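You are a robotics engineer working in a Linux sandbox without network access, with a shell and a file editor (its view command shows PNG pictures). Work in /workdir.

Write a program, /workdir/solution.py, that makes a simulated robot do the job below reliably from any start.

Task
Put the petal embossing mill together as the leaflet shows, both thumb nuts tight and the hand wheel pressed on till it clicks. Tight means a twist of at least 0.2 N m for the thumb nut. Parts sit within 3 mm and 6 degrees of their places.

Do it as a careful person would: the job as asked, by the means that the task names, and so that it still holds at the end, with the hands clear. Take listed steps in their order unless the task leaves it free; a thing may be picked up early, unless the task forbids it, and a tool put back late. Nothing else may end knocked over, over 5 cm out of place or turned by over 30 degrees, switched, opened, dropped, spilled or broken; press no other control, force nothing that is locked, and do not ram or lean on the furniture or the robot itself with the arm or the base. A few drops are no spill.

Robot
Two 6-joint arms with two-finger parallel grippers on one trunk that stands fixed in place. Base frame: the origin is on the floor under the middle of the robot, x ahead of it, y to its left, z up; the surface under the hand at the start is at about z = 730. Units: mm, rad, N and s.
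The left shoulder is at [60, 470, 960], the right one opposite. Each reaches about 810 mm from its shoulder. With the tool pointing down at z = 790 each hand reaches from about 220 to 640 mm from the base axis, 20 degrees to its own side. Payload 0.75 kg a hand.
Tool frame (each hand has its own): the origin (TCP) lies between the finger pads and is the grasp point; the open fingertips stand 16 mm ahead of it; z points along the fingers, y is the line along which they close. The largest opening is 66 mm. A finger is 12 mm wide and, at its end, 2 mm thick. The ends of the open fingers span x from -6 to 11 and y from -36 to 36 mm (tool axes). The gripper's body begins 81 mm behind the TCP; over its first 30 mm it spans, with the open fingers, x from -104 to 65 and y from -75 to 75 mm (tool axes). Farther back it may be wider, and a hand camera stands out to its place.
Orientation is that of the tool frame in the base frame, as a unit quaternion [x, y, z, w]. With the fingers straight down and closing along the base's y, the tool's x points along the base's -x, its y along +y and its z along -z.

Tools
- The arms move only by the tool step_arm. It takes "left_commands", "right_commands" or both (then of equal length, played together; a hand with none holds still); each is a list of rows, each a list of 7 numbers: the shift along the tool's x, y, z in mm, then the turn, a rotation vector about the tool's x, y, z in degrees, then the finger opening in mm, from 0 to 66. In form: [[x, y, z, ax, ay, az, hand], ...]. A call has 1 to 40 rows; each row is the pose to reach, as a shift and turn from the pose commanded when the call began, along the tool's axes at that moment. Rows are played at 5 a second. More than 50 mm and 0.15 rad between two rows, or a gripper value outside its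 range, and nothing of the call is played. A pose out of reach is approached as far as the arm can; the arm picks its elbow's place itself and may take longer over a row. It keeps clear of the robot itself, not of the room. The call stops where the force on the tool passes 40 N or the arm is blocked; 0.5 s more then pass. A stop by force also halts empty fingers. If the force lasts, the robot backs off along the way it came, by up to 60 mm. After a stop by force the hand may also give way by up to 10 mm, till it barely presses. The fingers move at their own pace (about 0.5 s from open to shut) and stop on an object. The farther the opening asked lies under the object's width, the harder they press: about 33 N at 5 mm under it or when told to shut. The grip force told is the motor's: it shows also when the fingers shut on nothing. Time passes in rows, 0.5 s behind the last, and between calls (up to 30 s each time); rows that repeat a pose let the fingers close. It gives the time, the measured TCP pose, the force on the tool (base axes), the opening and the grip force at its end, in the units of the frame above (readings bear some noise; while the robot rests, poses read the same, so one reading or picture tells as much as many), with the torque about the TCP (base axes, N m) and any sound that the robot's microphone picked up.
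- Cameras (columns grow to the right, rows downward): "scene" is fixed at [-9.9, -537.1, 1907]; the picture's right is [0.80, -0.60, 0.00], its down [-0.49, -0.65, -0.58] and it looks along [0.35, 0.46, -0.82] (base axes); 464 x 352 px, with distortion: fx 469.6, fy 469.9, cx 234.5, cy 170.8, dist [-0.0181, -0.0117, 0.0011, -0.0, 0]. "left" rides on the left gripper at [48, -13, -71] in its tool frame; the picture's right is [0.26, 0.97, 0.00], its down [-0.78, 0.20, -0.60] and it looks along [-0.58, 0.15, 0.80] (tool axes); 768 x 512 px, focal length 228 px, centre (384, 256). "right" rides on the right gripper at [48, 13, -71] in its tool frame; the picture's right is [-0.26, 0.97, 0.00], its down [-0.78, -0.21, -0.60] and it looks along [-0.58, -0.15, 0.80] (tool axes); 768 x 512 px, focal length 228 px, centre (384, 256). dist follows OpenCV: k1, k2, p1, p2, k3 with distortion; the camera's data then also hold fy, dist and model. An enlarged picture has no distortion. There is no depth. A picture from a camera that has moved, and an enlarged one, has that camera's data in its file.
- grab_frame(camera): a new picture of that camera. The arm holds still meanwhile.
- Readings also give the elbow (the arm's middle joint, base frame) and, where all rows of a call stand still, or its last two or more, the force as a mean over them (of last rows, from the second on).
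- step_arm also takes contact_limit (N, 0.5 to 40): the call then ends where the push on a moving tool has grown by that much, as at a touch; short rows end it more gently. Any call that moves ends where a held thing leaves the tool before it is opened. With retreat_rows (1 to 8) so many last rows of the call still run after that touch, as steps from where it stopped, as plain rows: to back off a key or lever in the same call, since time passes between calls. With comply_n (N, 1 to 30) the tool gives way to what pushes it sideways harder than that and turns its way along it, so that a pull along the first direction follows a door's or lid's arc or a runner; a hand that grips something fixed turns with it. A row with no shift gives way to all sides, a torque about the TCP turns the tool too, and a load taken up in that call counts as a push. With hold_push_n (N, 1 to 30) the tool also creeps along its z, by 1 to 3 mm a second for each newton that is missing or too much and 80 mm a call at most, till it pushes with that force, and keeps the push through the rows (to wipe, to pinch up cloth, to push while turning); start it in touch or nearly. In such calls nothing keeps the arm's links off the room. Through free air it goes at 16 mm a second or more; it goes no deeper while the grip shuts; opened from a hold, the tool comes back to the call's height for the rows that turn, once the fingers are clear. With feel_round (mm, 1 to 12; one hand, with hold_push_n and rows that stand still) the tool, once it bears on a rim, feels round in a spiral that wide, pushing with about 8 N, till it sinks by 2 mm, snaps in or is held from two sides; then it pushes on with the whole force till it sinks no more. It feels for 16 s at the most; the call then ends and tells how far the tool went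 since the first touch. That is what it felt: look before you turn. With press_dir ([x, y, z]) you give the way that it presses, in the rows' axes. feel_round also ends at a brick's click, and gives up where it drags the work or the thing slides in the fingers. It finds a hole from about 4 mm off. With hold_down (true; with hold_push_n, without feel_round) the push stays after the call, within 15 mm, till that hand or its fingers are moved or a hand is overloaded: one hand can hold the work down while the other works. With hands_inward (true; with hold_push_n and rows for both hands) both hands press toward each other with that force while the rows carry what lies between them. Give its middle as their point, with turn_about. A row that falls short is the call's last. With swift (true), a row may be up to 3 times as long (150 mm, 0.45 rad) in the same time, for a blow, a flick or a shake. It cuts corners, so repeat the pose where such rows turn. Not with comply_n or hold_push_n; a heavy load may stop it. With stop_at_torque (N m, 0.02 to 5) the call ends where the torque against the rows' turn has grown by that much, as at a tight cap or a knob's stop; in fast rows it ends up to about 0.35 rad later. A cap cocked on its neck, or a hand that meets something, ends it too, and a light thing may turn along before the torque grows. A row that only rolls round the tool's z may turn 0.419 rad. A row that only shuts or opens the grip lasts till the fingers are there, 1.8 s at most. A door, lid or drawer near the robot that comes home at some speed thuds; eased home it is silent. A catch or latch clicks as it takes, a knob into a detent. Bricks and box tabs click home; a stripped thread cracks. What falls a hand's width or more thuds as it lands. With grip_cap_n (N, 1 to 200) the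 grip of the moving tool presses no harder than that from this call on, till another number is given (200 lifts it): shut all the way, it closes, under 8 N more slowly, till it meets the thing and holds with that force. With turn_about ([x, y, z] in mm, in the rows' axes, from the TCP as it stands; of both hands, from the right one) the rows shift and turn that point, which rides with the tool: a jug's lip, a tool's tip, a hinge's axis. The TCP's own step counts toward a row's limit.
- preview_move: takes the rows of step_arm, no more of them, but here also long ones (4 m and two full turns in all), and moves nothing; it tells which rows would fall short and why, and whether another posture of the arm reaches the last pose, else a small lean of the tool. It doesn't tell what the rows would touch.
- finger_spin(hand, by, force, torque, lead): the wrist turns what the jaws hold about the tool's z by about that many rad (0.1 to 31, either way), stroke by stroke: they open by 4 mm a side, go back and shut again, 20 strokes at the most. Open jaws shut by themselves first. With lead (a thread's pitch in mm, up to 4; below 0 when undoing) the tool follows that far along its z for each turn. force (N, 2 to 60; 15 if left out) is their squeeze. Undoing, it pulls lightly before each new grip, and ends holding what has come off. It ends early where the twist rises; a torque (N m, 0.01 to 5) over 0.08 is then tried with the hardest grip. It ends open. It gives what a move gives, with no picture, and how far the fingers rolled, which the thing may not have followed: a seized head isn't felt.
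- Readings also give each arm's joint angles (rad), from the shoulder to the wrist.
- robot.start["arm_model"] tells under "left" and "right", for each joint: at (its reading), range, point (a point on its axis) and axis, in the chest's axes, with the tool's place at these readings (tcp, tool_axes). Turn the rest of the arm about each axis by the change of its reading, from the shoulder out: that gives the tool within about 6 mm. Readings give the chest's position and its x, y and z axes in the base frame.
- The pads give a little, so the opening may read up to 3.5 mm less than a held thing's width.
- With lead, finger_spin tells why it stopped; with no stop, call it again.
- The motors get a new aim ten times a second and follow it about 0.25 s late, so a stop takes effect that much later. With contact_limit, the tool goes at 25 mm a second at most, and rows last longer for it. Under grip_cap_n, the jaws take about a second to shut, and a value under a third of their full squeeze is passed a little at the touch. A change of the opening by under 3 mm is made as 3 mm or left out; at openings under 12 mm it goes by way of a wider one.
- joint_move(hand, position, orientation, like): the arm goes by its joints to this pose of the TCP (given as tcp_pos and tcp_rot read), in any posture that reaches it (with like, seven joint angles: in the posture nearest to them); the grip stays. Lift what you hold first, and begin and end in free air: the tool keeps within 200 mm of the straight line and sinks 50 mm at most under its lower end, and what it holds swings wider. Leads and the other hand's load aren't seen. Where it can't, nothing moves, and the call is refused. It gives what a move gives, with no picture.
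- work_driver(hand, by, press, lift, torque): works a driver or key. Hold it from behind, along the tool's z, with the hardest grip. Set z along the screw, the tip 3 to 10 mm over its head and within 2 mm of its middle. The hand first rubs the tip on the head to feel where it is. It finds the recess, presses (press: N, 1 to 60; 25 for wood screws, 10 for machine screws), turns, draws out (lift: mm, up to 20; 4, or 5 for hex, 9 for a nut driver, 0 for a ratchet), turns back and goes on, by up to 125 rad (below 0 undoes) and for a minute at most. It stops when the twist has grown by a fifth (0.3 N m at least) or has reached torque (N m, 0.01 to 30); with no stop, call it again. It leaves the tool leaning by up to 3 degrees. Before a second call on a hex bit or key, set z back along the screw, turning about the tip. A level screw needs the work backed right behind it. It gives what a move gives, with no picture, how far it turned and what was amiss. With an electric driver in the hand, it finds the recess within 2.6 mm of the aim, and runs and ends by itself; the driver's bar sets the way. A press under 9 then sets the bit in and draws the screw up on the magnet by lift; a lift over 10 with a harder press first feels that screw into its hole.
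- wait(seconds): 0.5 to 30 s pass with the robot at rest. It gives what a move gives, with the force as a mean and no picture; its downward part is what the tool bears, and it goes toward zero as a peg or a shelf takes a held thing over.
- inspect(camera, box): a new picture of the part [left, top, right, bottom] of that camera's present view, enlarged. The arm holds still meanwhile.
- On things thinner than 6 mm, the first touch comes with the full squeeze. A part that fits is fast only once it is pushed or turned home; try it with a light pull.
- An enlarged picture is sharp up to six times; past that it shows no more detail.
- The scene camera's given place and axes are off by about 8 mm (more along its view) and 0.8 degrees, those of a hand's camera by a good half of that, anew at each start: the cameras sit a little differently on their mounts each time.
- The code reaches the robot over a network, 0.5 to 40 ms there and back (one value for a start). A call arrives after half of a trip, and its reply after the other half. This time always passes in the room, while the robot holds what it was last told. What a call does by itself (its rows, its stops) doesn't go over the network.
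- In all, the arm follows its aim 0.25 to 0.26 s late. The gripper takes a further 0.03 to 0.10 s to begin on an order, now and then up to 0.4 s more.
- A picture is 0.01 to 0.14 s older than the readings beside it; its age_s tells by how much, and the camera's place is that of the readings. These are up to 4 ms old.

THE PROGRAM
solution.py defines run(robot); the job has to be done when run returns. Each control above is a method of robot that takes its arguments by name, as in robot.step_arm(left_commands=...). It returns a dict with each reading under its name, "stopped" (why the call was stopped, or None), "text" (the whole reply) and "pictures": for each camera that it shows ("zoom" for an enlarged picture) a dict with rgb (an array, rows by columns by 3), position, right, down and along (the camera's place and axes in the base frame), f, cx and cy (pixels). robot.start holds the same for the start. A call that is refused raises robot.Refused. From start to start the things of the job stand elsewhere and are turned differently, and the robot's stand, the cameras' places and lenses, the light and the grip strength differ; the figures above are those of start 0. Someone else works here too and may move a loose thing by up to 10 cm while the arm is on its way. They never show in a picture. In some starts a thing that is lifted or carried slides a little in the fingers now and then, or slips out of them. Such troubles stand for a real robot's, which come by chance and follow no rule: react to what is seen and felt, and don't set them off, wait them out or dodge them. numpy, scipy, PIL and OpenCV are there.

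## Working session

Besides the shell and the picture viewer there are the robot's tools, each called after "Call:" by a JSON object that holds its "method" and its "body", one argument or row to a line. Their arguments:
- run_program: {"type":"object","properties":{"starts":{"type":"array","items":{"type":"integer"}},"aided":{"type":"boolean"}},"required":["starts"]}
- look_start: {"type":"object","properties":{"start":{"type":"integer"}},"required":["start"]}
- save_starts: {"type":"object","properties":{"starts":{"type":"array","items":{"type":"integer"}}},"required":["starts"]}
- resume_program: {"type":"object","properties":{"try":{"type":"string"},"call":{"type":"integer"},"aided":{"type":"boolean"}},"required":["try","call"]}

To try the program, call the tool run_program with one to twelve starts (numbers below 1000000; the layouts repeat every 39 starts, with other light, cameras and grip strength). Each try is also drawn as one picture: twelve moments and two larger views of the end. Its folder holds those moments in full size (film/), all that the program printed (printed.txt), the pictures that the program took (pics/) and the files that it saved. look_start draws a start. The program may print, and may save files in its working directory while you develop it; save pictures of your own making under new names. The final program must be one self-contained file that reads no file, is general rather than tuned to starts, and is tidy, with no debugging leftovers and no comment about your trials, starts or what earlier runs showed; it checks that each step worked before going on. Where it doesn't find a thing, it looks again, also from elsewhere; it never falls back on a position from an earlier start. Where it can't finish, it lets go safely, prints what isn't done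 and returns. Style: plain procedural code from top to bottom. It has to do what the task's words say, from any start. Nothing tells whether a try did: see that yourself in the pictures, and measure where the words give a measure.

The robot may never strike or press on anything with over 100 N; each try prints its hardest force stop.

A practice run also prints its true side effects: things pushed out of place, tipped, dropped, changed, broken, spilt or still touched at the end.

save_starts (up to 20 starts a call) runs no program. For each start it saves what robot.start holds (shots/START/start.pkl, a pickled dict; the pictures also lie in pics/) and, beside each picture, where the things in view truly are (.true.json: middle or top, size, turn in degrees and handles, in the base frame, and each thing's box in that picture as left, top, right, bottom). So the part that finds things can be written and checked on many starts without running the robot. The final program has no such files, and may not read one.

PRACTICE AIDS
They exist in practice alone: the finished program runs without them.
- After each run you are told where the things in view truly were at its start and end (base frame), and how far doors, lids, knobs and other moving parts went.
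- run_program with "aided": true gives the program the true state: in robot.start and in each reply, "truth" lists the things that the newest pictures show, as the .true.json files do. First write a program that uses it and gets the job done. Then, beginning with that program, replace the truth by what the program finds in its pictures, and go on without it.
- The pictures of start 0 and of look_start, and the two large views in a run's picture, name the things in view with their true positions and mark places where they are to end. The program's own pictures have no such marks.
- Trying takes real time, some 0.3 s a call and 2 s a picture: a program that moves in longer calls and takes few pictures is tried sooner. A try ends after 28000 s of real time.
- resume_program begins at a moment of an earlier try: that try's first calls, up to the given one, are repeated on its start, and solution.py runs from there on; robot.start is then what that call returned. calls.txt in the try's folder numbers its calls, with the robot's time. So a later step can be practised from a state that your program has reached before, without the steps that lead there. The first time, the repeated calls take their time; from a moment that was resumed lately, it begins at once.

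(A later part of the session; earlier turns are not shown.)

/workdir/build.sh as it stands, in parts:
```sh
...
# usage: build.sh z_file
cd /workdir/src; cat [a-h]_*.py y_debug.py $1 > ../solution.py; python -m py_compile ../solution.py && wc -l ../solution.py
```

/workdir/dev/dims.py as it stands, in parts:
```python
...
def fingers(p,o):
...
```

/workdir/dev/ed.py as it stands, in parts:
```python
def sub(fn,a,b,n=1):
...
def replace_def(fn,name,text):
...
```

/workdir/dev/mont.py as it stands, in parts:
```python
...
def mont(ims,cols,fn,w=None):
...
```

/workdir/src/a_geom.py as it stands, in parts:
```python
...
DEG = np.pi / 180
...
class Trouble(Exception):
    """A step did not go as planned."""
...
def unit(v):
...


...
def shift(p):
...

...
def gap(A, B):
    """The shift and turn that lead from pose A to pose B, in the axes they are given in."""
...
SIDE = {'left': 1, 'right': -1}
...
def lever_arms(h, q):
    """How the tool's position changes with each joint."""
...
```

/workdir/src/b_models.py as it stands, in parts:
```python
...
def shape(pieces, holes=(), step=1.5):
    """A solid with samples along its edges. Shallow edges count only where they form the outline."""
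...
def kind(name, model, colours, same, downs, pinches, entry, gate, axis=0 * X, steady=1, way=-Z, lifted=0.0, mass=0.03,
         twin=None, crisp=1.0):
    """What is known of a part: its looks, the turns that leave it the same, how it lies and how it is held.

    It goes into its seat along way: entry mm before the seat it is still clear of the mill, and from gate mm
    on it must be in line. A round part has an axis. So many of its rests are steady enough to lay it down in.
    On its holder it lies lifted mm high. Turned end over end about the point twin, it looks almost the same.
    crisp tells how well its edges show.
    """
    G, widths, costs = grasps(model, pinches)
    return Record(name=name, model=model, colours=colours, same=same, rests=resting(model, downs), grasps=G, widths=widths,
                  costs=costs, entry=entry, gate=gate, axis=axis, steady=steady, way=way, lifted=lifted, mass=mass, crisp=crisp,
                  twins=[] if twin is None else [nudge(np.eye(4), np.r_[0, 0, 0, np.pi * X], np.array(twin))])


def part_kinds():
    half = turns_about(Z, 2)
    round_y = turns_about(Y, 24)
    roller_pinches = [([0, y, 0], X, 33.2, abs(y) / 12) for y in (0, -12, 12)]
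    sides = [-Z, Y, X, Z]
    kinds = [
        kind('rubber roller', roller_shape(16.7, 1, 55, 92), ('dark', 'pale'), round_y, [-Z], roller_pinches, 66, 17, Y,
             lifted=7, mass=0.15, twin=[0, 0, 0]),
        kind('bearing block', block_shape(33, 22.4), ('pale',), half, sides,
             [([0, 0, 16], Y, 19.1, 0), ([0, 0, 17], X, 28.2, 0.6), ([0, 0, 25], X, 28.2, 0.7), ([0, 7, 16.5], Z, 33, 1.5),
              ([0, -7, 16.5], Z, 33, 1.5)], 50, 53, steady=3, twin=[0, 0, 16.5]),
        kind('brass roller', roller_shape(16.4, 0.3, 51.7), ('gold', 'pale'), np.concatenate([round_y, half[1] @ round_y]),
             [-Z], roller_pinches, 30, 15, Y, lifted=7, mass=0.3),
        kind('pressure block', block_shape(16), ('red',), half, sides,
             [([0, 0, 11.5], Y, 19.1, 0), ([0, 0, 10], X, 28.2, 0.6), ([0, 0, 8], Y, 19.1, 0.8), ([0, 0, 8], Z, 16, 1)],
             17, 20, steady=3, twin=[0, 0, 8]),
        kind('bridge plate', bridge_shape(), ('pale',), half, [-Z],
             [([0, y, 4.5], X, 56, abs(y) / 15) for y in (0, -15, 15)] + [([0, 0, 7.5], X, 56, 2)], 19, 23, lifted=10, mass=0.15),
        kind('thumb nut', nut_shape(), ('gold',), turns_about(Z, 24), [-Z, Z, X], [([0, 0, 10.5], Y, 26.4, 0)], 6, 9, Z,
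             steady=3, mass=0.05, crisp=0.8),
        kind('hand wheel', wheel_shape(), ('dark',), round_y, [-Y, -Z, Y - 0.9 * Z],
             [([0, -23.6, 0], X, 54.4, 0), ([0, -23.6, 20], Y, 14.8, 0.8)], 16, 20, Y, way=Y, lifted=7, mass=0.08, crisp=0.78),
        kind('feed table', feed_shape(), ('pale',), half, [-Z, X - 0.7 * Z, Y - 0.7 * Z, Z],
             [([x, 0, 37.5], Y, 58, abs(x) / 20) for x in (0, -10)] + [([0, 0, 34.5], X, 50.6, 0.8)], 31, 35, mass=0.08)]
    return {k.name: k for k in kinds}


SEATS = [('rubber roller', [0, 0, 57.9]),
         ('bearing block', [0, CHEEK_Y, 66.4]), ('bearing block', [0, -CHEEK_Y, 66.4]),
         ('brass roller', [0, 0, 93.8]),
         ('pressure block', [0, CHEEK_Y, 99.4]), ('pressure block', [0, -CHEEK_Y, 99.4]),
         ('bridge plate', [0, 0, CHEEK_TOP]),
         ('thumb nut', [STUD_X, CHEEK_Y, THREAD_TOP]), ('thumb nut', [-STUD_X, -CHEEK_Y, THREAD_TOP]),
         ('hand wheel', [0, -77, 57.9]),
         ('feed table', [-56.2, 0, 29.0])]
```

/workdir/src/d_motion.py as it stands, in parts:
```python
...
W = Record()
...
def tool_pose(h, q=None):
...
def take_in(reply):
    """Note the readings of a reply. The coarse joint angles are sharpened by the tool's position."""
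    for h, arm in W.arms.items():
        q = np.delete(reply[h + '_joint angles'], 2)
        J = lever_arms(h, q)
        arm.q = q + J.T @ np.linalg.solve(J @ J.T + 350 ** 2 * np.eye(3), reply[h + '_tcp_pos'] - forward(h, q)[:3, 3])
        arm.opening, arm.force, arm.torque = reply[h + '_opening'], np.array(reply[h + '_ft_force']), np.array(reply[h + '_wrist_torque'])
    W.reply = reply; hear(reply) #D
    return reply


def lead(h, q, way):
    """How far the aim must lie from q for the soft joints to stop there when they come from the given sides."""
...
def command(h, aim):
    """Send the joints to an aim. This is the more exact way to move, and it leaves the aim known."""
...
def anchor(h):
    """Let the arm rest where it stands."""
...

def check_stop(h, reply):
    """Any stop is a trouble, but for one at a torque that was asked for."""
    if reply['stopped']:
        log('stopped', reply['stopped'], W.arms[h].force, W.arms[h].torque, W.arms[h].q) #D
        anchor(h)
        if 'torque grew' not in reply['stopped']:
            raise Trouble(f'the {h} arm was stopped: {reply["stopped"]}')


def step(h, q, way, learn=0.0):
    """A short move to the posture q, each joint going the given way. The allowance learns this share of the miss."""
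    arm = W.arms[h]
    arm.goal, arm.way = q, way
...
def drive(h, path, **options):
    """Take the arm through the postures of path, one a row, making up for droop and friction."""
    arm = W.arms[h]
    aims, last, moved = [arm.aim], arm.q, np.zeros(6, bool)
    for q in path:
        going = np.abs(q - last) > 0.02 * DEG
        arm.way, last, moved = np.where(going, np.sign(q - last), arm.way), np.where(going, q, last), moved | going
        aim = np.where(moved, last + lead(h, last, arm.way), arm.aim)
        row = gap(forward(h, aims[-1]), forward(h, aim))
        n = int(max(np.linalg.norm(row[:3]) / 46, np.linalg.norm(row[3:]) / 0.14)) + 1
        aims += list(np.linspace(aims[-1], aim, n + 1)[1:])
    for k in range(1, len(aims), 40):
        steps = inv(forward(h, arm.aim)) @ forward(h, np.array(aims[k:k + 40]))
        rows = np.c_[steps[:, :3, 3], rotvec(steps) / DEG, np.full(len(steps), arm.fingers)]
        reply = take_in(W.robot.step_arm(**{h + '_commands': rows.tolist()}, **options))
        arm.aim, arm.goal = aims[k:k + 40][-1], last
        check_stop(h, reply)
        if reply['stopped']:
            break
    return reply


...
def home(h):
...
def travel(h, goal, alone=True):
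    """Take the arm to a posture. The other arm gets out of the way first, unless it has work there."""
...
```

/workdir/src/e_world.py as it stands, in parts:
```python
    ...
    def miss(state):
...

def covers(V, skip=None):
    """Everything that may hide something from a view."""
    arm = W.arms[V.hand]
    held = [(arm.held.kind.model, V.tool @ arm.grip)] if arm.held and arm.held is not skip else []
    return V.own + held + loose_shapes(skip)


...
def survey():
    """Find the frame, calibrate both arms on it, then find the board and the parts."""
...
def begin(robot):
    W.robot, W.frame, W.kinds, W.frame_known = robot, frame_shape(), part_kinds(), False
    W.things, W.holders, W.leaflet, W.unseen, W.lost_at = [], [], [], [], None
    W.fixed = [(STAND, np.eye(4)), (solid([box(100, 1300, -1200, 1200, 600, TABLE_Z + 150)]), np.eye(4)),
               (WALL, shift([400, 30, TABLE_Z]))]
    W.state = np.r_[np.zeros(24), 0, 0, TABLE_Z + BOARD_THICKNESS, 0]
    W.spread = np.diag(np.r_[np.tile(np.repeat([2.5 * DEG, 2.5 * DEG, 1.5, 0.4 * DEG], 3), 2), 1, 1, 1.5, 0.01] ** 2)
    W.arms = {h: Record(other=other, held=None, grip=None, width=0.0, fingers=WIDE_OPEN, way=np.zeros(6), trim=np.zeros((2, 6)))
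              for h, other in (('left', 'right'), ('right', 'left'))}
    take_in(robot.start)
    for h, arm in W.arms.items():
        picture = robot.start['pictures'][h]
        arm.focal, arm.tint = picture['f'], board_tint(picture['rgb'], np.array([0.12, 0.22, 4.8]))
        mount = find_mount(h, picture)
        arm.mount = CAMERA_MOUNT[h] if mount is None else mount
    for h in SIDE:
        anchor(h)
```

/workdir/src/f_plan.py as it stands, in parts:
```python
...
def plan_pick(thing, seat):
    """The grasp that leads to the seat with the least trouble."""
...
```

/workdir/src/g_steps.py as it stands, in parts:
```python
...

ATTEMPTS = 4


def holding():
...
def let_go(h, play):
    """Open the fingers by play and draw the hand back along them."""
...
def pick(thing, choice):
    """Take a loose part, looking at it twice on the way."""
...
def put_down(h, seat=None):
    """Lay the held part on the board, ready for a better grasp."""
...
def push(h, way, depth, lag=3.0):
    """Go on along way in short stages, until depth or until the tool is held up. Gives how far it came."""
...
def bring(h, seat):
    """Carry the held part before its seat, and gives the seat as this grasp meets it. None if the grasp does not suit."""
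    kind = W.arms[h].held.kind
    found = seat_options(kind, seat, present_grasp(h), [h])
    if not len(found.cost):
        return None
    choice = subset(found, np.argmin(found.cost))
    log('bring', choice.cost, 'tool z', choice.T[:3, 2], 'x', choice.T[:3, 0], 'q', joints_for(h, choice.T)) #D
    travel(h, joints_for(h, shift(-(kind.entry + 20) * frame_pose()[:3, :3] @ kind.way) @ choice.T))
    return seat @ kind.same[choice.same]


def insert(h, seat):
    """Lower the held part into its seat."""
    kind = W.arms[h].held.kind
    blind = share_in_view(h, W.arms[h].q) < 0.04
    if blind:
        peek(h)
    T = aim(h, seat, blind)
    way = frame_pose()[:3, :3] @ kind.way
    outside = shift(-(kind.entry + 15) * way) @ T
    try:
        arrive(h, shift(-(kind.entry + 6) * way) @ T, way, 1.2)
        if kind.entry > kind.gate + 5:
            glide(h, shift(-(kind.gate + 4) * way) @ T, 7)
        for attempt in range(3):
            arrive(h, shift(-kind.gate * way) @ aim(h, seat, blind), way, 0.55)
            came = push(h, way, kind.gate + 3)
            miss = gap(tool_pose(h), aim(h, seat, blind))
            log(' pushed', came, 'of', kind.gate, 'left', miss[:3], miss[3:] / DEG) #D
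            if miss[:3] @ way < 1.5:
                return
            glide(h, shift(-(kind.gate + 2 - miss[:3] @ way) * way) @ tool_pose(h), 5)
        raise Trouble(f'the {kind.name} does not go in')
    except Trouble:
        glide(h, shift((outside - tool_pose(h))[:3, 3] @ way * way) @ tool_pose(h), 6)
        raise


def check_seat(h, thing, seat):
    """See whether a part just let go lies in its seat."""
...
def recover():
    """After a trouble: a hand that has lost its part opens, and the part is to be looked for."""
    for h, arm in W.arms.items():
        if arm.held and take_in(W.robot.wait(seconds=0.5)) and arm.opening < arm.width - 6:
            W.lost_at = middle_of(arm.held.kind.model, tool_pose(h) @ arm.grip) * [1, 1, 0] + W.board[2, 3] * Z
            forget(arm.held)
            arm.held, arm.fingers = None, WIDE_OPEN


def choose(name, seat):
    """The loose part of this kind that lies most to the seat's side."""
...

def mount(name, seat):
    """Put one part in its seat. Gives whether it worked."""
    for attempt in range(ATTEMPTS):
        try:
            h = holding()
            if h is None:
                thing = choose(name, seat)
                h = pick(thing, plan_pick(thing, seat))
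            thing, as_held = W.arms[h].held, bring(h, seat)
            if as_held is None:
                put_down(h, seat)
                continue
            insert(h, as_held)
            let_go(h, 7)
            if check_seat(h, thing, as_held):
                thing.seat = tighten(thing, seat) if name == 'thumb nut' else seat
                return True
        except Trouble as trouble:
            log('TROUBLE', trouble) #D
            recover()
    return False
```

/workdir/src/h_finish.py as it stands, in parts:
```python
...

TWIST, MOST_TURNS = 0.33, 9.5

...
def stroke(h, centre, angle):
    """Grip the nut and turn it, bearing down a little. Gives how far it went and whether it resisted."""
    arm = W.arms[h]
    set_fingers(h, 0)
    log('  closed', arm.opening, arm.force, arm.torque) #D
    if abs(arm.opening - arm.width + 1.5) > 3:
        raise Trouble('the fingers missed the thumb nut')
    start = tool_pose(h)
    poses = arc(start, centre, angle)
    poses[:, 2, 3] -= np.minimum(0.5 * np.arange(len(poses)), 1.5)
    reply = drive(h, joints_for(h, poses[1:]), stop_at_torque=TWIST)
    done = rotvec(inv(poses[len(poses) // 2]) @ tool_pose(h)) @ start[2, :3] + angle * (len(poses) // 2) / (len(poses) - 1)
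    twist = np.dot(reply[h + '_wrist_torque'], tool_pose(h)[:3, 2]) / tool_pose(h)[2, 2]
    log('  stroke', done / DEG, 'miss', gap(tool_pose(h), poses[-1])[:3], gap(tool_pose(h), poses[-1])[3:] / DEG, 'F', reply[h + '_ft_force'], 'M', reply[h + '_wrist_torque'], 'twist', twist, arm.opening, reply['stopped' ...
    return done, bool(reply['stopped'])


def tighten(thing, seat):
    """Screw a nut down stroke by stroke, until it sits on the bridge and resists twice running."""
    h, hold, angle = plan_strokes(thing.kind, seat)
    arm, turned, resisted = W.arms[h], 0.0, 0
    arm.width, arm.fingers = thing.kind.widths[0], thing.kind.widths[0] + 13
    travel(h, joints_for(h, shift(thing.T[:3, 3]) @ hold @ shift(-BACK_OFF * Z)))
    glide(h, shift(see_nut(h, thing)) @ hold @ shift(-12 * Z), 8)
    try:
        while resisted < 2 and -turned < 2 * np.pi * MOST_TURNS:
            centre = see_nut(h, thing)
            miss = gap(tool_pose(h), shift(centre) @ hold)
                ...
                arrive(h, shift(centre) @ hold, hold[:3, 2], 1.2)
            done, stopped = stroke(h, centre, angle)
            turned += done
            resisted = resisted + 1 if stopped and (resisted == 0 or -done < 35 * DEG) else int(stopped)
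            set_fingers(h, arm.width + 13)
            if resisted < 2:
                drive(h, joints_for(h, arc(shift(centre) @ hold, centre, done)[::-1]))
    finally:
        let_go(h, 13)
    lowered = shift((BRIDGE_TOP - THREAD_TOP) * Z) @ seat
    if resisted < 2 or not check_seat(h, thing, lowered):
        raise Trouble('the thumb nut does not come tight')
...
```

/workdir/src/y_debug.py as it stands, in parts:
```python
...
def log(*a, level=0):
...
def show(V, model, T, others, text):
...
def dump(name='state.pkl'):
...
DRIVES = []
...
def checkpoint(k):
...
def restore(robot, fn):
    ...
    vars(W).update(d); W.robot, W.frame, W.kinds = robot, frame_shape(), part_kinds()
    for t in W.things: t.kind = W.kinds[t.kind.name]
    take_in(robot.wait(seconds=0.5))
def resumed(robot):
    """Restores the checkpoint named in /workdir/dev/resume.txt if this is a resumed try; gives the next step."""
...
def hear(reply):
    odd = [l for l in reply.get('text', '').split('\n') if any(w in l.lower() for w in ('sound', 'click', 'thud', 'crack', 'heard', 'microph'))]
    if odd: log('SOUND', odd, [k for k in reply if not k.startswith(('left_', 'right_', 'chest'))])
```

```bash
cd /workdir && cut -c1-300 runs/024_start7/log.txt | tail -40
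```

```text
[1103.9    12] resumed 022_start7 61
[1103.9    12] tau per N [ 39.65 -10.99 -24.56   8.57 -13.5    0.  ] q [ 0.79  0.7   1.42 -0.01  0.67 -0.79]
[1104.7    14] 2 left [-1.35  0.74 -0.1 ] [ 0.36 -0.15  0.12] dq [-0.04  0.31 -0.71 -0.26  0.77  0.22] F [ -9.5 -17.2   6.6] Fy 7.83 [ 0.26 -0.12  0.17] 54.10 
[1105.4    16] 4 left [-1.58  0.61 -0.09] [ 0.35 -0.04  0.1 ] dq [-0.02  0.31 -0.7  -0.37  0.66  0.28] F [ 0.8 -9.4  8.5] Fy 10.30 [-0.32  0.47  0.08] 54.10 
[1105.4    17]    truth [('rubbe', [463.0, 20.0, 797.0], 0.0, 90), ('thumb', [482.0, 91.0, 870.0], -161.0, 0), ('thumb', [444.0, -33.0, 870.0], 24.0, 0), ('hand ', [463.0, -63.0, 796.0], 0.0, 90), ('mill ', [449.0, 29.0, 806.0], -90.0, 0)]
[1106.1    19] 6 left [-1.47  0.5  -0.03] [ 0.35 -0.04 -0.17] dq [-0.04  0.32 -0.7  -0.2   0.66 -0.12] F [ -8.4 -19.6   7.4] Fy 11.36 [-0.08 -0.17  0.07] 54.10 
[1106.9    21] 8 left [-1.47  0.49 -0.03] [ 0.32 -0.07 -0.06] dq [-0.04  0.32 -0.7  -0.2   0.66 -0.01] F [ -8.2 -21.6   6.7] Fy 13.58 [ 0.17 -0.2   0.06] 54.10 
[1106.9    23]    truth [('rubbe', [463.0, 20.0, 797.0], 0.0, 90), ('thumb', [482.0, 91.0, 870.0], -161.0, 0), ('thumb', [444.0, -33.0, 870.0], 24.0, 0), ('hand ', [463.0, -63.0, 796.0], 1.0, 90), ('mill ', [449.0, 29.0, 806.0], -90.0, 0)]
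[1107.6    25] 10 left [-1.44  0.35  0.3 ] [ 0.24 -0.17  0.12] dq [-0.06  0.37 -0.73 -0.09  0.65  0.11] F [ -3.  -17.1   9.2] Fy 14.26 [-0.49  0.18  0.16] 54.10 
[1108.3    27] 12 left [-1.56  0.3   0.18] [ 0.22 -0.16  0.12] dq [-0.06  0.37 -0.75 -0.09  0.64  0.11] F [ -6.  -23.1   8.2] Fy 17.30 [-0.26 -0.07  0.09] 54.10 
[1108.3    28]    truth [('rubbe', [463.0, 21.0, 797.0], 0.0, 90), ('thumb', [482.0, 91.0, 870.0], -161.0, 0), ('thumb', [444.0, -33.0, 870.0], 24.0, 0), ('hand ', [463.0, -63.0, 796.0], 1.0, 90), ('mill ', [449.0, 29.0, 806.0], -90.0, 0)]
[1109.1    30] SOUND ['heard: snap'] ['stopped', 'text', 'time_s', 'heard', 'truth', 'pictures']
[1109.1    30] 14 left [-1.49  0.23  0.18] [ 0.15 -0.23  0.38] dq [-0.05  0.37 -0.75 -0.09  0.64  0.39] F [ -7.6 -27.1   8.4] Fy 19.74 [ 0.05 -0.02  0.02] 54.10 heard: snap
[1109.8    32] 16 left [-1.47 -1.03 -0.16] [0.13 0.01 0.04] dq [ 0.06  0.41 -0.85 -0.2   0.53  0.22] F [  3.2 -17.2  11.1] Fy 20.59 [-0.73  0.24  0.03] 54.10 
[1109.8    33]    truth [('rubbe', [463.0, 21.0, 797.0], 0.0, 90), ('thumb', [482.0, 91.0, 870.0], -161.0, 0), ('thumb', [444.0, -33.0, 870.0], 24.0, 0), ('hand ', [463.0, -62.0, 797.0], 0.0, 90), ('mill ', [449.0, 29.0, 806.0], -90.0, 0)]
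[1110.6    35] 18 left [-1.5  -1.19 -0.1 ] [0.09 0.02 0.09] dq [ 0.07  0.42 -0.84 -0.2   0.47  0.28] F [  2.  -21.7  10.6] Fy 23.93 [-0.63  0.38  0.02] 54.10 
[1111.3    37] 20 left [-1.48 -1.25 -0.12] [ 0.05 -0.    0.19] dq [ 0.08  0.42 -0.84 -0.2   0.47  0.39] F [  3.2 -21.6  10.6] Fy 25.04 [-0.59  0.44 -0.12] 54.10 
[1111.3    38]    truth [('rubbe', [463.0, 21.0, 797.0], 0.0, 90), ('thumb', [482.0, 91.0, 870.0], -161.0, 0), ('thumb', [444.0, -32.0, 870.0], 24.0, 0), ('hand ', [463.0, -62.0, 797.0], 0.0, 90), ('mill ', [449.0, 30.0, 806.0], -90.0, 0)]
[1112.0    40] 22 left [-1.49 -1.25 -0.12] [ 0.03 -0.03  0.3 ] dq [ 0.08  0.42 -0.84 -0.2   0.47  0.51] F [ -1.9 -27.   10.5] Fy 25.37 [-0.34  0.29 -0.01] 54.10 
[1112.8    42] 24 left [-1.69 -1.33  0.03] [-0.09  0.07  0.42] dq [ 0.08  0.4  -0.74 -0.26  0.23  0.68] F [  5.4 -22.   14. ] Fy 27.65 [-0.81  0.36 -0.06] 54.10 
[1112.8    43]    truth [('rubbe', [463.0, 21.0, 797.0], 0.0, 90), ('thumb', [482.0, 92.0, 870.0], -161.0, 0), ('thumb', [444.0, -32.0, 870.0], 24.0, 0), ('hand ', [463.0, -62.0, 797.0], 1.0, 90), ('mill ', [449.0, 30.0, 806.0], -90.0, 0)]
[1113.5    45] 26 left [-1.67 -1.64  0.05] [-0.27 -0.    0.45] dq [ 0.04  0.41 -0.72  0.02  0.13  0.51] F [  0.5 -29.1  11.9] Fy 29.90 [-0.68 -0.02 -0.12] 53.90 
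[1114.2    47] 28 left [-1.84 -1.48  0.05] [-0.35 -0.08  0.56] dq [-0.01  0.41 -0.72  0.15  0.13  0.51] F [ -0.2 -31.7  10.4] Fy 31.82 [-0.49 -0.11  0.05] 53.90 
[1114.2    48]    truth [('rubbe', [463.0, 21.0, 797.0], 0.0, 90), ('thumb', [482.0, 92.0, 870.0], -161.0, 0), ('thumb', [444.0, -32.0, 870.0], 24.0, 0), ('hand ', [463.0, -62.0, 797.0], 1.0, 90), ('mill ', [449.0, 30.0, 806.0], -90.0, 0)]
[1115.0    51] 30 left [-1.74 -2.68  0.05] [-0.71 -0.1   0.55] dq [-0.    0.43 -0.71  0.55 -0.15  0.28] F [  6.6 -24.9  10.5] Fy 31.79 [-1.04  0.3   0.15] 53.90 
[1115.7    53] 32 left [-1.76 -2.78  0.38] [-0.7  -0.11  0.55] dq [ 0.    0.49 -0.74  0.55 -0.16  0.28] F [  4.2 -31.4  11.7] Fy 35.94 [-0.81  0.31  0.15] 53.90 
[1115.7    54]    truth [('rubbe', [463.0, 22.0, 797.0], 0.0, 90), ('thumb', [482.0, 93.0, 870.0], -161.0, 0), ('thumb', [444.0, -31.0, 870.0], 24.0, 0), ('hand ', [463.0, -60.0, 797.0], 1.0, 90), ('mill ', [449.0, 31.0, 806.0], -90.0, 0)]
[1116.5    56] 34 left [-1.81 -2.96  0.42] [-0.76 -0.11  0.58] dq [-0.    0.5  -0.74  0.61 -0.22  0.28] F [  7.4 -29.2  12.3] Fy 36.93 [-0.93  0.16  0.12] 53.90 
```

```bash
cd /workdir && grep "stroke \|strokes\|nut at" runs/018_start7/log.txt | sed -e 's/miss.*twist/twist/' -e 's/ miss .*//' -e 's/stopped in row/STOP/' | cut -c1-130 | awk '{printf "%s", $0; if ($0 ~ /nut at/) printf " "; else print ""}' | sed -e 's/\[ *[0-9.]* *[0-9]*\] *//2' | cut -c1-170 | tail -50; nproc; free -g | head -2
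```

```text
[ 461.4    56] strokes left 1.74 angle -120.00 tool z [ 0.25  0.07 -0.97] x [-0.93 -0.25 -0.26] q [ 0.82  0.74  1.03 -0.27  1.26  
[ 475.6    70]  nut at [ 18.05  61.4  130.5 ] turned 0.00 stroke -119.34 twist 0.07 25.80 None
[ 489.4    95]  nut at [ 18.28  61.54 130.33] turned -119.34 stroke -119.25 twist 0.01 24.10 None
[ 502.0   121]  nut at [ 18.28  61.59 130.02] turned -238.59 stroke -119.48 twist -0.00 25.50 None
[ 514.8   147]  nut at [ 18.28  61.57 129.78] turned -358.07 stroke -119.29 twist -0.02 25.80 None
[ 527.2   173]  nut at [ 18.75  61.54 129.39] turned -477.36 stroke -119.36 twist 0.06 24.10 None
[ 541.1   204]  nut at [ 18.86  61.51 129.03] turned -596.72 stroke -119.16 twist 0.11 25.30 None
[ 553.5   230]  nut at [ 18.44  61.49 128.8 ] turned -715.88 stroke -119.21 twist 0.04 25.80 None
[ 565.9   256]  nut at [ 19.   61.4 128.3] turned -835.09 stroke -119.48 twist 0.01 24.10 None
[ 580.2   286]  nut at [ 18.97  61.25 127.93] turned -954.57 stroke -119.52 twist 0.07 25.30 None
[ 592.8   308]  nut at [ 19.04  61.19 127.58] turned -1074.10 stroke -119.42 twist -0.02 25.80 None
[ 606.4   336]  nut at [ 19.05  61.16 127.27] turned -1193.51 stroke -119.54 twist 0.06 24.10 None
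[ 617.9   359]  nut at [ 19.48  61.26 127.14] turned -1313.06 stroke -119.30 twist 0.00 25.30 None
[ 630.3   387]  nut at [ 19.07  60.89 126.75] turned -1432.36 stroke -119.16 twist 0.02 25.80 None
[ 644.3   420]  nut at [ 19.38  60.92 126.36] turned -1551.51 stroke -119.42 twist -0.04 24.10 None
[ 657.3   450]  nut at [ 19.76  60.77 125.73] turned -1670.93 stroke -119.30 twist 0.08 24.10 None
[ 670.1   476]  nut at [ 20.13  60.87 125.68] turned -1790.23 stroke -119.61 twist -0.04 25.70 None
[ 682.5   501]  nut at [ 20.05  60.59 125.46] turned -1909.84 stroke -119.14 twist 0.04 24.10 None
[ 696.0   540]  nut at [ 20.26  60.62 124.88] turned -2028.98 stroke -119.54 twist 0.01 25.20 None
[ 709.2   577]  nut at [ 20.13  60.57 124.63] turned -2148.51 stroke -118.04 twist 0.43 25.20 None
[ 725.1   619]  nut at [ 20.55  60.71 124.7 ] turned -2266.56 stroke -20.28 twist -0.18 24.10 STOP 5 (left hand): the torque grew by the amount asked; the commanded pose 
[ 731.6   638]  nut at [ 20.38  60.79 124.52] turned -2286.84 stroke -21.25 twist -0.02 24.10 STOP 6 (left hand): the torque grew by the amount asked; the commanded pose 
[ 773.6   737] strokes right 2.01 angle -105.00 tool z [-0.09  0.37 -0.92] x [ 0.23 -0.9  -0.38] q [ 0.74  0.74  1.05  0.37  1.17 
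[ 781.5   750]  nut at [-19.06 -62.93 131.06] turned 0.00 stroke -104.57 twist -0.01 24.10 None
[ 795.2   783]  nut at [-19.12 -62.81 130.67] turned -104.57 stroke -104.35 twist 0.07 24.10 None
[ 808.5   816]  nut at [-18.98 -62.43 130.08] turned -208.92 stroke -104.31 twist 0.06 25.70 None
[ 820.9   840]  nut at [-18.76 -62.59 130.01] turned -313.23 stroke -104.48 twist -0.00 25.50 None
[ 833.9   866]  nut at [-18.8  -62.51 129.66] turned -417.72 stroke -104.69 twist 0.02 24.10 None
[ 847.1   901]  nut at [-18.85 -62.5  129.32] turned -522.41 stroke -104.46 twist 0.01 25.70 None
[ 859.9   935]  nut at [-18.75 -62.7  128.91] turned -626.87 stroke -104.26 twist 0.01 25.50 None
[ 872.3   963]  nut at [-18.7  -62.79 128.83] turned -731.13 stroke -104.29 twist 0.04 24.10 None
[ 885.5   993]  nut at [-18.41 -62.83 128.73] turned -835.42 stroke -104.67 twist 0.00 25.70 None
[ 897.5  1021]  nut at [-18.15 -62.86 128.17] turned -940.09 stroke -104.45 twist -0.05 25.50 None
[ 911.0  1051]  nut at [-18.31 -62.83 128.16] turned -1044.54 stroke -104.22 twist -0.01 24.10 None
[ 923.4  1079]  nut at [-18.2  -62.73 127.63] turned -1148.76 stroke -104.42 twist -0.00 25.70 None
[ 936.6  1111]  nut at [-18.13 -62.84 127.29] turned -1253.18 stroke -104.14 twist 0.04 25.70 None
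[ 949.4  1144]  nut at [-18.32 -62.85 126.97] turned -1357.32 stroke -104.18 twist 0.02 24.10 None
[ 962.7  1180]  nut at [-18.11 -62.61 126.73] turned -1461.50 stroke -104.31 twist 0.02 25.70 None
[ 974.3  1207]  nut at [-18.12 -62.45 126.3 ] turned -1565.81 stroke -104.30 twist 0.07 25.70 None
[ 987.4  1238]  nut at [-17.87 -62.65 126.05] turned -1670.11 stroke -104.66 twist -0.07 24.10 None
[1000.7  1268]  nut at [-17.69 -62.92 125.93] turned -1774.78 stroke -104.55 twist -0.01 25.70 None
[1013.3  1297]  nut at [-17.63 -62.88 125.64] turned -1879.33 stroke -104.45 twist 0.01 25.70 None
[1025.3  1323]  nut at [-17.36 -62.87 125.59] turned -1983.77 stroke -104.29 twist -0.04 24.10 None
[1038.8  1355]  nut at [-17.36 -62.94 125.54] turned -2088.07 stroke -103.31 twist 0.47 24.10 None
[1050.8  1381]  nut at [-17.23 -62.94 124.99] turned -2191.37 stroke -13.87 twist -0.19 24.10 STOP 4 (right hand): the torque grew by the amount asked; the commanded pose
[1056.7  1395]  nut at [-17.15 -63.18 124.84] turned -2205.24 stroke -14.61 twist -0.20 24.10 STOP 4 (right hand): the torque grew by the amount asked; the commanded pose
2
               total        used        free      shared  buff/cache   available
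Mem:               3           0           3           0           0           3
```

```bash
cd /workdir && python - <<'E'
import sys; sys.path.insert(0,'dev')
from ed import *
sub('b_models.py',"twin=None, crisp=1.0):","twin=None, crisp=1.0, snap=0.0):")
sub('b_models.py',"    crisp tells how well its edges show.\n","    crisp tells how well its edges show. Its last snap mm go only under a firm push.\n")
sub('b_models.py',"mass=mass, crisp=crisp,\n                  twins=","mass=mass, crisp=crisp,\n                  snap=snap, twins=")
sub('b_models.py',"""             [([0, -23.6, 0], X, 54.4, 0), ([0, -23.6, 20], Y, 14.8, 0.8)], 16, 20, Y, way=Y, lifted=7, mass=0.08, crisp=0.78),""",
"""             [([0, -23.6, 0], X, 54.4, 0)], 17, 20, Y, way=Y, lifted=7, mass=0.08, crisp=0.78, snap=2.0),""")
sub('b_models.py',"[0, -77, 57.9]","[0, -76, 57.9]")
sub('d_motion.py',"    W.reply = reply; hear(reply) #D\n","    W.heard += str(reply.get('heard') or '')\n    W.reply = reply; hear(reply) #D\n")
sub('y_debug.py',"('sound', 'click', 'thud', 'crack', 'heard', 'microph')","('heard',)")
sub('y_debug.py',"log('SOUND', odd, [k for k in reply if not k.startswith(('left_', 'right_', 'chest'))])","log('SOUND', odd, repr(reply.get('heard')))")
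sub('y_debug.py',"    for t in W.things: t.kind = W.kinds[t.kind.name]\n","    for t in W.things: t.kind = W.kinds[t.kind.name]\n    W.heard = ''\n")
sub('e_world.py',"W.unseen, W.lost_at = [], [], [], [], None","W.unseen, W.lost_at, W.heard = [], [], [], [], None, ''")
replace_def('d_motion.py','check_stop','''
def check_stop(h, reply):
    """Any stop is a trouble, but for one at a torque that was asked for. So is a part that has left the fingers."""
    arm = W.arms[h]
    if reply['stopped']:
        log('stopped', reply['stopped'], arm.force, arm.torque, arm.q) #D
        anchor(h)
        if 'torque grew' not in reply['stopped']:
            raise Trouble(f'the {h} arm was stopped: {reply["stopped"]}')
    if arm.held and arm.opening < arm.width - 6:
        raise Trouble(f'the {arm.held.kind.name} has slipped')
''')
sub('d_motion.py',"""        reply = take_in(W.robot.step_arm(**{h + '_commands': rows.tolist()}, **options))
""","""        try:
            reply = take_in(W.robot.step_arm(**{h + '_commands': rows.tolist()}, **options))
        except W.robot.Refused as refusal:
            raise Trouble(f'the {h} arm cannot move so: {refusal}')
""")
sub('e_world.py','''def covers(V, skip=None):''','''def doubt_frame():
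    """Allow for the frame having slid a little under a push."""
    W.spread = W.spread + np.diag(np.r_[np.zeros(24), 2, 2, 0, DEG] ** 2)


def covers(V, skip=None):''')
sub('g_steps.py',"            if miss[:3] @ way < 1.5:\n                return\n","            if miss[:3] @ way < 1.5 + kind.snap and (not kind.snap or press_home(h, way)):\n                return\n")
sub('g_steps.py','''def insert(h, seat):''','''def press_home(h, way):
    """Push the held part along way, harder and harder, until it clicks. Gives whether it did.

    Shoulder and elbow are left to their friction, which bears the push and would else swamp the force reading.
    """
    arm = W.arms[h]
    light, levers = arm.q + lead(h, arm.q, 0.7 * arm.way), lever_arms(h, arm.q)
    round_waist = unit(levers[:, 0])
    for force in range(4, 46, 3):
        if clicked():
            break
        check_stop(h, command(h, light + SOFTNESS * (levers.T @ way) * force / 1000))
        log('   press', force, arm.force, 'real', -arm.force @ round_waist / (way @ round_waist), gap(tool_pose(h, arm.goal), tool_pose(h))[:3]) #D
        if -arm.force @ round_waist / (way @ round_waist) > FIRMEST_PUSH:
            break
    anchor(h)
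    doubt_frame()
    return clicked()


def clicked():
    return 'snap' in W.heard or 'click' in W.heard


def insert(h, seat):''')
sub('g_steps.py',"ATTEMPTS = 4\n","ATTEMPTS, FIRMEST_PUSH = 4, 32.0\nSOFTNESS = np.array([0.38, 0, 0.02, 1.0, 0.57, 4.0]) * DEG\n")
sub('g_steps.py',"    kind = W.arms[h].held.kind\n    blind =","    kind, W.heard = W.arms[h].held.kind, ''\n    blind =")
sub('g_steps.py','"""Lower the held part into its seat."""','"""Guide the held part into its seat."""')
sub('g_steps.py','''    """After a trouble: a hand that has lost its part opens, and the part is to be looked for."""
''','''    """After a trouble: a hand that has lost its part opens, and the part is to be looked for."""
    doubt_frame()
''')
s=open('src/g_steps.py').read()
s=s[:s.index('def mount(')]+'''def put_in(name, seat):
    """One go at bringing a part to its seat. Gives the part, or None if it was only laid down for a better grasp."""
    h = holding()
    if h is None:
        thing = choose(name, seat)
        h = pick(thing, plan_pick(thing, seat))
    thing, as_held = W.arms[h].held, bring(h, seat)
    if as_held is None:
        return put_down(h, seat)
    insert(h, as_held)
    let_go(h, 7)
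    if not check_seat(h, thing, as_held):
        raise Trouble(f'the {name} does not sit right')
    return thing
'''
open('src/g_steps.py','w').write(s)
sub('h_finish.py',"    return done, bool(reply['stopped'])","    return done, twist > SLIP_TWIST or bool(reply['stopped'])")
sub('h_finish.py',"TWIST, MOST_TURNS = 0.33, 9.5","TWIST, SLIP_TWIST, MOST_TURNS = 0.33, 0.28, 9.5")
sub('h_finish.py',"""            done, stopped = stroke(h, centre, angle)
            turned += done
            resisted = resisted + 1 if stopped and (resisted == 0 or -done < 35 * DEG) else int(stopped)
""","""            done, hard = stroke(h, centre, angle)
            turned, resisted = turned + done, (resisted + 1) * hard
""")
sub('h_finish.py',"""    finally:
        let_go(h, 13)
""","""    finally:
        doubt_frame()
        let_go(h, 13)
""")
open('src/h_finish.py','a').write('''

# ---------------------------------------------------------------- the job

def mount(name, seat):
    """Put one part in its seat, trying again after a trouble."""
    thing, troubles = None, 0
    for _ in range(3 * ATTEMPTS):
        try:
            thing = thing or put_in(name, seat)
            if thing:
                thing.seat = tighten(thing, seat) if name == 'thumb nut' else seat
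                return
        except Trouble as trouble:
            log('TROUBLE', trouble) #D
            troubles += 1
            if troubles == ATTEMPTS:
                raise
            recover()
    raise Trouble(f'no grasp brings the {name} to its place')


def clear_hands():
    """Lay down what is still held and take both hands away from the work."""
    for h in sorted(SIDE, key=lambda h: W.arms[h].held is None):
        for _ in range(3):
            try:
                if W.arms[h].held:
                    put_down(h)
                travel(h, home(h), alone=False)
                break
            except Trouble:
                recover()
''')
E
cat > src/z_test2.py <<'E'


def run(robot):
    try:
        first = resumed(robot)
        if first is None:
            begin(robot)
            survey()
            take_in(robot.wait(seconds=0.5)); checkpoint(0)
        if first == 9: doubt_frame()
        for k, (name, place) in list(enumerate(SEATS))[first or 0:LAST]:
            log('=====', k, name)
            mount(name, shift(place))
            take_in(robot.wait(seconds=0.5)); checkpoint(k + 1)
        print('DONE')
    except Trouble as t:
        log('GAVE UP', t); print('GAVE UP', t)
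    finally:
        dump(); pickle.dump(DRIVES, open('drives.pkl', 'wb'))
    clear_hands()
LAST = 11
E
./build.sh z_test2.py
```

```text
1899 ../solution.py
```

Call:
{"method": "resume_program", "body": {
  "try": "018_start7",
  "call": 699
}}

```text
start 7: the program ran to its end; ended at 1273 s after 242 calls; force stops 0; side effects: none; picture: runs/025_start7/film.png
truly, at the start (base frame, mm): rubber roller middle [340.0, 310.0, 763.0], turned 124.0 degrees; brass vein roller middle [340.0, -260.0, 763.0], turned -173.0 degrees; bearing block middle [441.0, 380.0, 755.0], turned -82.0 degrees; pressure block middle [392.0, 235.0, 747.0], turned -61.0 degrees; bearing block middle [444.0, -100.0, 755.0], turned 45.0 degrees; pressure block middle [564.0, -294.0, 747.0], turned -130.0 degrees; bridge plate middle [520.0, 300.0, 753.0], turned -90.0 degrees; feed table middle [336.0, 34.0, 761.0], turned -9.0 degrees; thumb nut middle [280.0, 379.0, 746.0], turned 40.0 degrees; thumb nut middle [578.0, -197.0, 746.0], turned 38.0 degrees; hand wheel middle [500.0, -306.0, 773.0], turned 90.0 degrees; mill frame middle [446.0, 30.0, 806.0], turned -90.0 degrees; purple craft board middle [430.0, 30.0, 751.0], turned -90.0 degrees; embossing mill leaflet middle [742.0, -21.0, 863.0], turned -86.0 degrees
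truly, at the end (base frame, mm): rubber roller middle [463.0, 20.0, 797.0], turned 0.0 degrees; brass vein roller middle [464.0, 30.0, 833.0], turned 0.0 degrees; bearing block middle [464.0, 92.0, 822.0], turned -90.0 degrees; pressure block middle [464.0, 92.0, 846.0], turned -90.0 degrees; bearing block middle [463.0, -32.0, 822.0], turned -90.0 degrees; pressure block middle [463.0, -32.0, 846.0], turned -90.0 degrees; bridge plate middle [463.0, 28.0, 859.0], turned -90.0 degrees; feed table middle [305.0, 28.0, 761.0], turned 31.0 degrees; thumb nut middle [482.0, 91.0, 870.0], turned -161.0 degrees; thumb nut middle [444.0, -33.0, 870.0], turned 24.0 degrees; hand wheel middle [463.0, -62.0, 797.0], turned 0.0 degrees; teal painting shirt middle [522.0, -729.0, 762.0], its own corners (two of the hem, then the upper outer ends) [[601.0, -725.0, 731.0], [529.0, -733.0, 731.0], [473.0, -631.0, 731.0], [577.0, -806.0, 731.0]], the middle of its top edge [438.0, -707.0, 735.0], 20% lying open
GAVE UP the feed table does not go in
```

```bash
cd /workdir && grep -v "show\|settle" runs/025_start7/log.txt | cut -c1-220 | tail -90
```

```text
[1200.3   327]   frame left 0.66 [-0.1  -0.01  0.43] [ 0.34 -0.81  0.19] 2.01
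[1200.3   327]  frame seen True
[1200.3   327]  grip 0.65 [ 0.22 -0.12 -0.52] [-0.33  0.61 -0.06] opening 57.30
[1200.3   327]  pushed 25.34 of 35 left [-0.2   2.03 -9.9 ] [-0.33 -0.12  0.2 ]
[1202.6   336]   frame left 0.68 [-0.59 -0.28  0.25] [ 0.23 -0.4   0.03] 1.20
[1202.6   336]  frame seen True
[1202.6   336]  grip 0.66 [-0.01  0.08  0.15] [ 0.07  0.06 -0.08] opening 57.30
[1204.7   340]    arrive [ 0.01 -0.08 -0.12] [0.19 0.14 0.04]
[1205.4   341]    advance [ 0.    0.   -5.43] miss [ 0.83 -0.34  0.81] [0.17 0.15 0.05] force [ 2.8 -3.8  4.4]
[1206.1   343]    advance [ 0.    0.   -5.43] miss [ 0.24  0.67 -0.91] [0.34 0.26 0.05] force [ 3.7 -5.1  4.2]
[1206.8   346]    advance [ 0.    0.   -5.43] miss [ 0.23  0.6  -0.91] [0.38 0.32 0.08] force [ 3.6 -5.9  4.9]
[1207.5   348]    advance [ 0.    0.   -5.43] miss [ 0.07  0.56 -1.21] [0.34 0.4  0.09] force [ 3.5 -5.   4.4]
[1208.3   350]    advance [ 0.    0.   -5.43] miss [ 0.17  0.5  -2.11] [0.19 0.26 0.17] force [-5.3  9.8  4. ]
[1209.0   353]    advance [ 0.    0.   -5.43] miss [-0.26  0.83 -7.46] [0.27 0.39 0.08] force [-5.2  9.  10.9]
[1209.0   356]   frame left 0.66 [-0.14 -0.04  0.45] [ 0.29 -0.69  0.12] 1.33
[1209.0   356]  frame seen True
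[1209.0   356]  grip 0.65 [ 0.08 -0.11 -0.26] [-0.04  0.14  0.1 ] opening 57.30
[1209.0   356]  pushed 25.11 of 35 left [  0.47   1.26 -10.02] [0.21 0.24 0.18]
[1211.3   365]   frame left 0.70 [-0.71 -0.22  0.28] [ 0.17 -0.44  0.01] 1.36
[1211.3   365]  frame seen True
[1211.3   365]  grip 0.66 [-0.05 -0.01  0.2 ] [-0.07 -0.08 -0.13] opening 57.30
[1213.3   369]    arrive [ 0.29  0.81 -0.31] [-0.02  0.04 -0.04]
[1214.9   372]    arrive [-0.61 -0.62  0.04] [ 0.04 -0.04  0.07]
[1216.4   375]    arrive [-0.02  0.05  0.17] [-0.06  0.01  0.02]
[1217.1   377]    advance [ 0.    0.   -5.43] miss [ 0.96 -0.34  0.93] [-0.3  -0.06  0.12] force [ 2.8 -4.6  4.7]
[1217.8   378]    advance [ 0.    0.   -5.43] miss [ 0.1   0.85 -1.68] [-0.02  0.24  0.3 ] force [ 4.1 -6.9  4.8]
[1218.6   381]    advance [ 0.    0.   -5.43] miss [ 0.07  1.11 -0.56] [-0.07  0.15  0.27] force [ 4.4 -5.6  4.5]
[1219.3   383]    advance [ 0.    0.   -5.43] miss [-0.07  0.99 -0.87] [-0.08  0.14  0.21] force [ 3.9 -4.7  4.8]
[1220.0   385]    advance [ 0.    0.   -5.43] miss [-0.36  1.08 -1.99] [-0.03  0.31  0.15] force [ 4.8 -8.3  9.3]
[1220.7   387]    advance [ 0.    0.   -5.43] miss [-0.6   1.42 -7.29] [0.02 0.53 0.25] force [ 3.7 -6.  14.5]
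[1220.7   390]   frame left 0.67 [-0.35  0.08  0.3 ] [ 0.31 -0.74  0.13] 1.34
[1220.7   390]  frame seen True
[1220.7   390]  grip 0.65 [-0.02  0.11 -0.07] [-0.21 -0.03  0.03] opening 57.30
[1220.7   390]  pushed 25.29 of 35 left [-0.07  1.78 -9.79] [-0.17  0.56  0.23]
[1224.2   397] TROUBLE the feed table does not go in
[1225.2   398] bring 0.21 tool z [ 0.31  0.02 -0.95] x [-0.95 -0.01 -0.31] q [ 1.01  0.81  1.19 -0.36  1.03  1.22]
[1226.4   402]   frame left 0.73 [-0.63 -0.02 -0.  ] [ 0.1  -0.44 -0.01] 1.09
[1226.4   402]  frame seen True
[1226.4   402]  grip 0.64 [ 0.02 -0.01  0.14] [0.5  0.09 0.  ] opening 57.30
[1228.4   406]    arrive [ 0.3  -0.05 -0.15] [ 0.01 -0.12 -0.  ]
[1228.4   408]   frame left 0.71 [ 0.02 -0.06  0.23] [ 0.18 -0.41  0.07] 1.05
[1228.4   408]  frame seen True
[1228.4   408]  grip 0.66 [ 0.01 -0.01 -0.08] [-0.17 -0.02 -0.  ] opening 57.30
[1230.3   411]    arrive [-0.02  0.52  0.41] [-0.07  0.15  0.15]
[1231.1   412]    advance [ 0.    0.   -5.43] miss [ 0.67 -0.12  1.49] [-0.32  0.    0.09] force [ 3.  -3.8  4.4]
[1231.8   414]    advance [ 0.    0.   -5.43] miss [ 0.09  1.31 -1.03] [0.03 0.17 0.13] force [ 3.4 -4.8  4.6]
[1232.5   416]    advance [ 0.    0.   -5.43] miss [ 0.18  1.12 -0.65] [-0.11  0.19  0.14] force [ 3.8 -4.8  3.8]
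[1233.2   418]    advance [ 0.    0.   -5.43] miss [ 0.08  0.97 -0.58] [-0.09  0.19  0.1 ] force [ 3.8 -5.8  4.6]
[1234.0   420]    advance [ 0.    0.   -5.43] miss [-0.06  1.2  -2.14] [-0.08  0.26  0.12] force [ 2.6 -4.1  8. ]
[1234.7   422]    advance [ 0.    0.   -5.43] miss [-0.29  1.51 -7.42] [0.   0.4  0.25] force [ 1.1 -3.  13.6]
[1234.7   424]   frame left 0.67 [-0.11 -0.43  0.39] [ 0.35 -0.79  0.19] 1.76
[1234.7   424]  frame seen True
[1234.7   425]  grip 0.65 [ 0.01 -0.02 -0.14] [-0.25  0.04  0.04] opening 57.30
[1234.7   425]  pushed 25.15 of 35 left [ 0.18  1.5  -9.97] [-0.25  0.38  0.24]
[1237.0   433]   frame left 0.68 [-0.5  -0.1   0.37] [ 0.27 -0.38  0.07] 1.02
[1237.0   433]  frame seen True
[1237.0   433]  grip 0.66 [-0.05  0.04  0.19] [ 0.18 -0.07 -0.1 ] opening 57.30
[1238.9   437]    arrive [ 0.18 -0.22 -0.18] [ 0.12  0.06 -0.03]
[1239.6   438]    advance [ 0.    0.   -5.43] miss [ 0.49 -0.42  0.69] [-0.22  0.01 -0.17] force [ 2.8 -4.6  4.9]
[1240.4   439]    advance [ 0.    0.   -5.43] miss [ 0.36  0.66 -2.17] [ 0.15  0.24 -0.2 ] force [ 3.1 -5.5  5.4]
[1241.1   442]    advance [ 0.    0.   -5.43] miss [-0.04  1.15 -0.93] [ 0.08  0.31 -0.09] force [ 4.  -5.4  3.9]
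[1241.8   444]    advance [ 0.    0.   -5.43] miss [-0.24  0.99 -1.23] [ 0.01  0.28 -0.2 ] force [ 4.2 -5.1  5.3]
[1242.5   446]    advance [ 0.    0.   -5.43] miss [-0.14  1.16 -1.95] [ 0.06  0.26 -0.15] force [ 3.  -5.1  7.2]
[1243.2   449]    advance [ 0.    0.   -5.43] miss [-0.88  1.44 -7.13] [ 0.1   0.62 -0.09] force [ 4.8 -6.9 14.2]
[1243.2   452]   frame left 0.66 [-0.26 -0.16  0.34] [ 0.29 -0.74  0.13] 1.20
[1243.2   452]  frame seen True
[1243.2   452]  grip 0.62 [ 0.2  -0.13 -0.35] [0.3  0.79 0.25] opening 57.30
[1243.2   452]  pushed 25.45 of 35 left [-0.38  1.58 -9.83] [ 0.3  -0.18  0.26]
[1245.5   461]   frame left 0.68 [-0.67 -0.26  0.28] [ 0.23 -0.39  0.06] 1.28
[1245.5   461]  frame seen True
[1245.5   461]  grip 0.66 [-0.05  0.07  0.15] [-0.26 -0.   -0.19] opening 57.30
[1247.5   464]    arrive [-0.21  0.04 -0.05] [-0.08 -0.17  0.04]
[1248.2   466]    advance [ 0.    0.   -5.43] miss [ 0.75 -0.34  1.01] [-0.29 -0.33  0.02] force [ 2.1 -3.   4.4]
[1248.9   468]    advance [ 0.    0.   -5.43] miss [-0.36  1.07 -1.77] [0.   0.05 0.14] force [ 3.2 -5.1  5.1]
[1249.7   470]    advance [ 0.    0.   -5.43] miss [-0.17  0.94 -0.58] [-0.09 -0.07  0.07] force [ 3.6 -4.7  5.3]
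[1250.4   472]    advance [ 0.    0.   -5.43] miss [-0.27  1.19 -0.73] [-0.12  0.03  0.07] force [ 3.5 -6.   4.6]
[1251.1   475]    advance [ 0.    0.   -5.43] miss [-0.27  1.29 -2.32] [-0.12  0.05  0.11] force [ 2.7 -5.2  7.6]
[1251.8   477]    advance [ 0.    0.   -5.43] miss [-0.59  1.58 -7.61] [-0.07  0.23  0.27] force [ 1.4 -2.8 13.1]
[1251.8   480]   frame left 0.67 [-0.12 -0.24  0.58] [ 0.31 -0.77  0.12] 1.73
[1251.8   480]  frame seen True
[1251.8   480]  grip 0.64 [ 0.11 -0.09 -0.17] [0.07 0.14 0.1 ] opening 57.30
[1251.8   480]  pushed 24.96 of 35 left [  0.28   1.79 -10.03] [-0.03  0.07  0.4 ]
[1255.2   488] TROUBLE the feed table does not go in
[1255.2   488] GAVE UP the feed table does not go in
[1255.2   489] relay plan 3.11 [303.91  28.16 739.52] up [-0.  0.  1.]
[1258.6   498]  grip 0.57 [-0.09  0.1   0.26] [-0.08  0.13 -0.29] opening 57.30
[1262.5   504]    arrive [0.38 0.23 0.44] [ 0.14 -0.15 -0.18]
[1263.2   506]    advance [-0.   -0.   -4.67] miss [ 0.98 -0.18  1.12] [-0.09 -0.29  0.04] force [ 1.9 -2.3  4.1]
[1263.9   507]    advance [-0.   -0.   -4.67] miss [0.85 0.04 0.53] [-0.06 -0.22  0.16] force [ 3.  -2.   5.5]
[1264.6   509]    advance [-0.   -0.   -4.67] miss [ 0.51  0.71 -3.77] [ 0.24 -0.14  0.02] force [ 0.5  1.4 12.2]
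```

```bash
cd /workdir && grep "=====\|SOUND\|press\|pushed\| seat \|TROUBLE" runs/025_start7/log.txt | grep -v show | cut -c1-200 | head -24; grep "show.*aim" runs/025_start7/log.txt | tail -2; python - <<'E'
import cv2,sys,numpy as np,glob
sys.path.insert(0,'dev'); from mont import mont
a=cv2.imread('runs/002_start0/pics/004_zoom.png')
H,Wd=a.shape[:2]
A=cv2.convertScaleAbs(cv2.resize(a[int(H*.2):,int(Wd*.1):int(Wd*.9)],None,fx=2.4,fy=2.4,interpolation=cv2.INTER_CUBIC),alpha=1.4)
fs=sorted(glob.glob('runs/025_start7/show_*.jpg'))
mont([A,cv2.imread(fs[-2])],2,'pics/m.png')
E
```

```text
[1068.7     5] ===== 9 hand wheel
[1068.7     6] direct hand wheel ('right', np.float64(0.37845962405029887)) seat [ inf 0.15]
[1090.3    52]  pushed 5.79 of 20 left [-1.45 14.64  0.94] [-0.76 -0.18 -0.24]
[1095.2    68]  pushed 5.56 of 20 left [-1.58 14.79  1.18] [-0.89 -0.4  -0.1 ]
[1104.7    97]  pushed 18.01 of 20 left [-1.46  1.87 -0.02] [ 0.37  0.01 -0.07]
[1105.8   100]    press 4 [ 0.5 -3.2  4.5] real 3.74 [ 1.78 -4.92 -0.16]
[1106.5   103]    press 7 [-2.9 -9.4  4.2] real 6.57 [ 1.77 -4.62 -0.19]
[1107.2   105]    press 10 [ -6.4 -16.8   3.1] real 10.51 [ 1.74 -4.57 -0.25]
[1108.0   108]    press 13 [ -1.3 -15.1   6.5] real 13.94 [ 1.73 -4.51 -0.23]
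[1108.7   110]    press 16 [  4.6 -11.8   7.3] real 16.55 [ 1.77 -4.24 -0.26]
[1109.4   113] SOUND ['heard: snap'] 'snap'
[1109.4   113]    press 19 [ -1.8 -22.4   7.8] real 20.80 [ 1.5  -3.46 -0.17]
[1113.4   123]  seat hand wheel 0.86 [ 0.39 -1.09  1.25] [ 0.09 -0.    0.49]
[1114.8   125] ===== 10 feed table
[1114.8   126] direct feed table None seat [0.18 0.44]
[1132.6   154] TROUBLE the feed table is not where it was
[1132.6   155] direct feed table ('left', np.float64(0.32336327287493494)) seat [0.18 0.44]
[1167.6   228]  pushed 25.48 of 35 left [ 0.3   1.55 -9.56] [-0.34  0.41  0.25]
[1176.3   256]  pushed 25.18 of 35 left [-0.42  1.56 -9.78] [0.09 0.11 0.51]
[1184.9   285]  pushed 25.41 of 35 left [ 0.21  1.8  -9.46] [0.07 0.36 0.4 ]
[1188.2   292] TROUBLE the feed table does not go in
[1200.3   327]  pushed 25.34 of 35 left [-0.2   2.03 -9.9 ] [-0.33 -0.12  0.2 ]
[1209.0   356]  pushed 25.11 of 35 left [  0.47   1.26 -10.02] [0.21 0.24 0.18]
[1220.7   390]  pushed 25.29 of 35 left [-0.07  1.78 -9.79] [-0.17  0.56  0.23]
[1245.5   461]   show 90 v63 aim
[1251.8   480]   show 93 v65 aim
```

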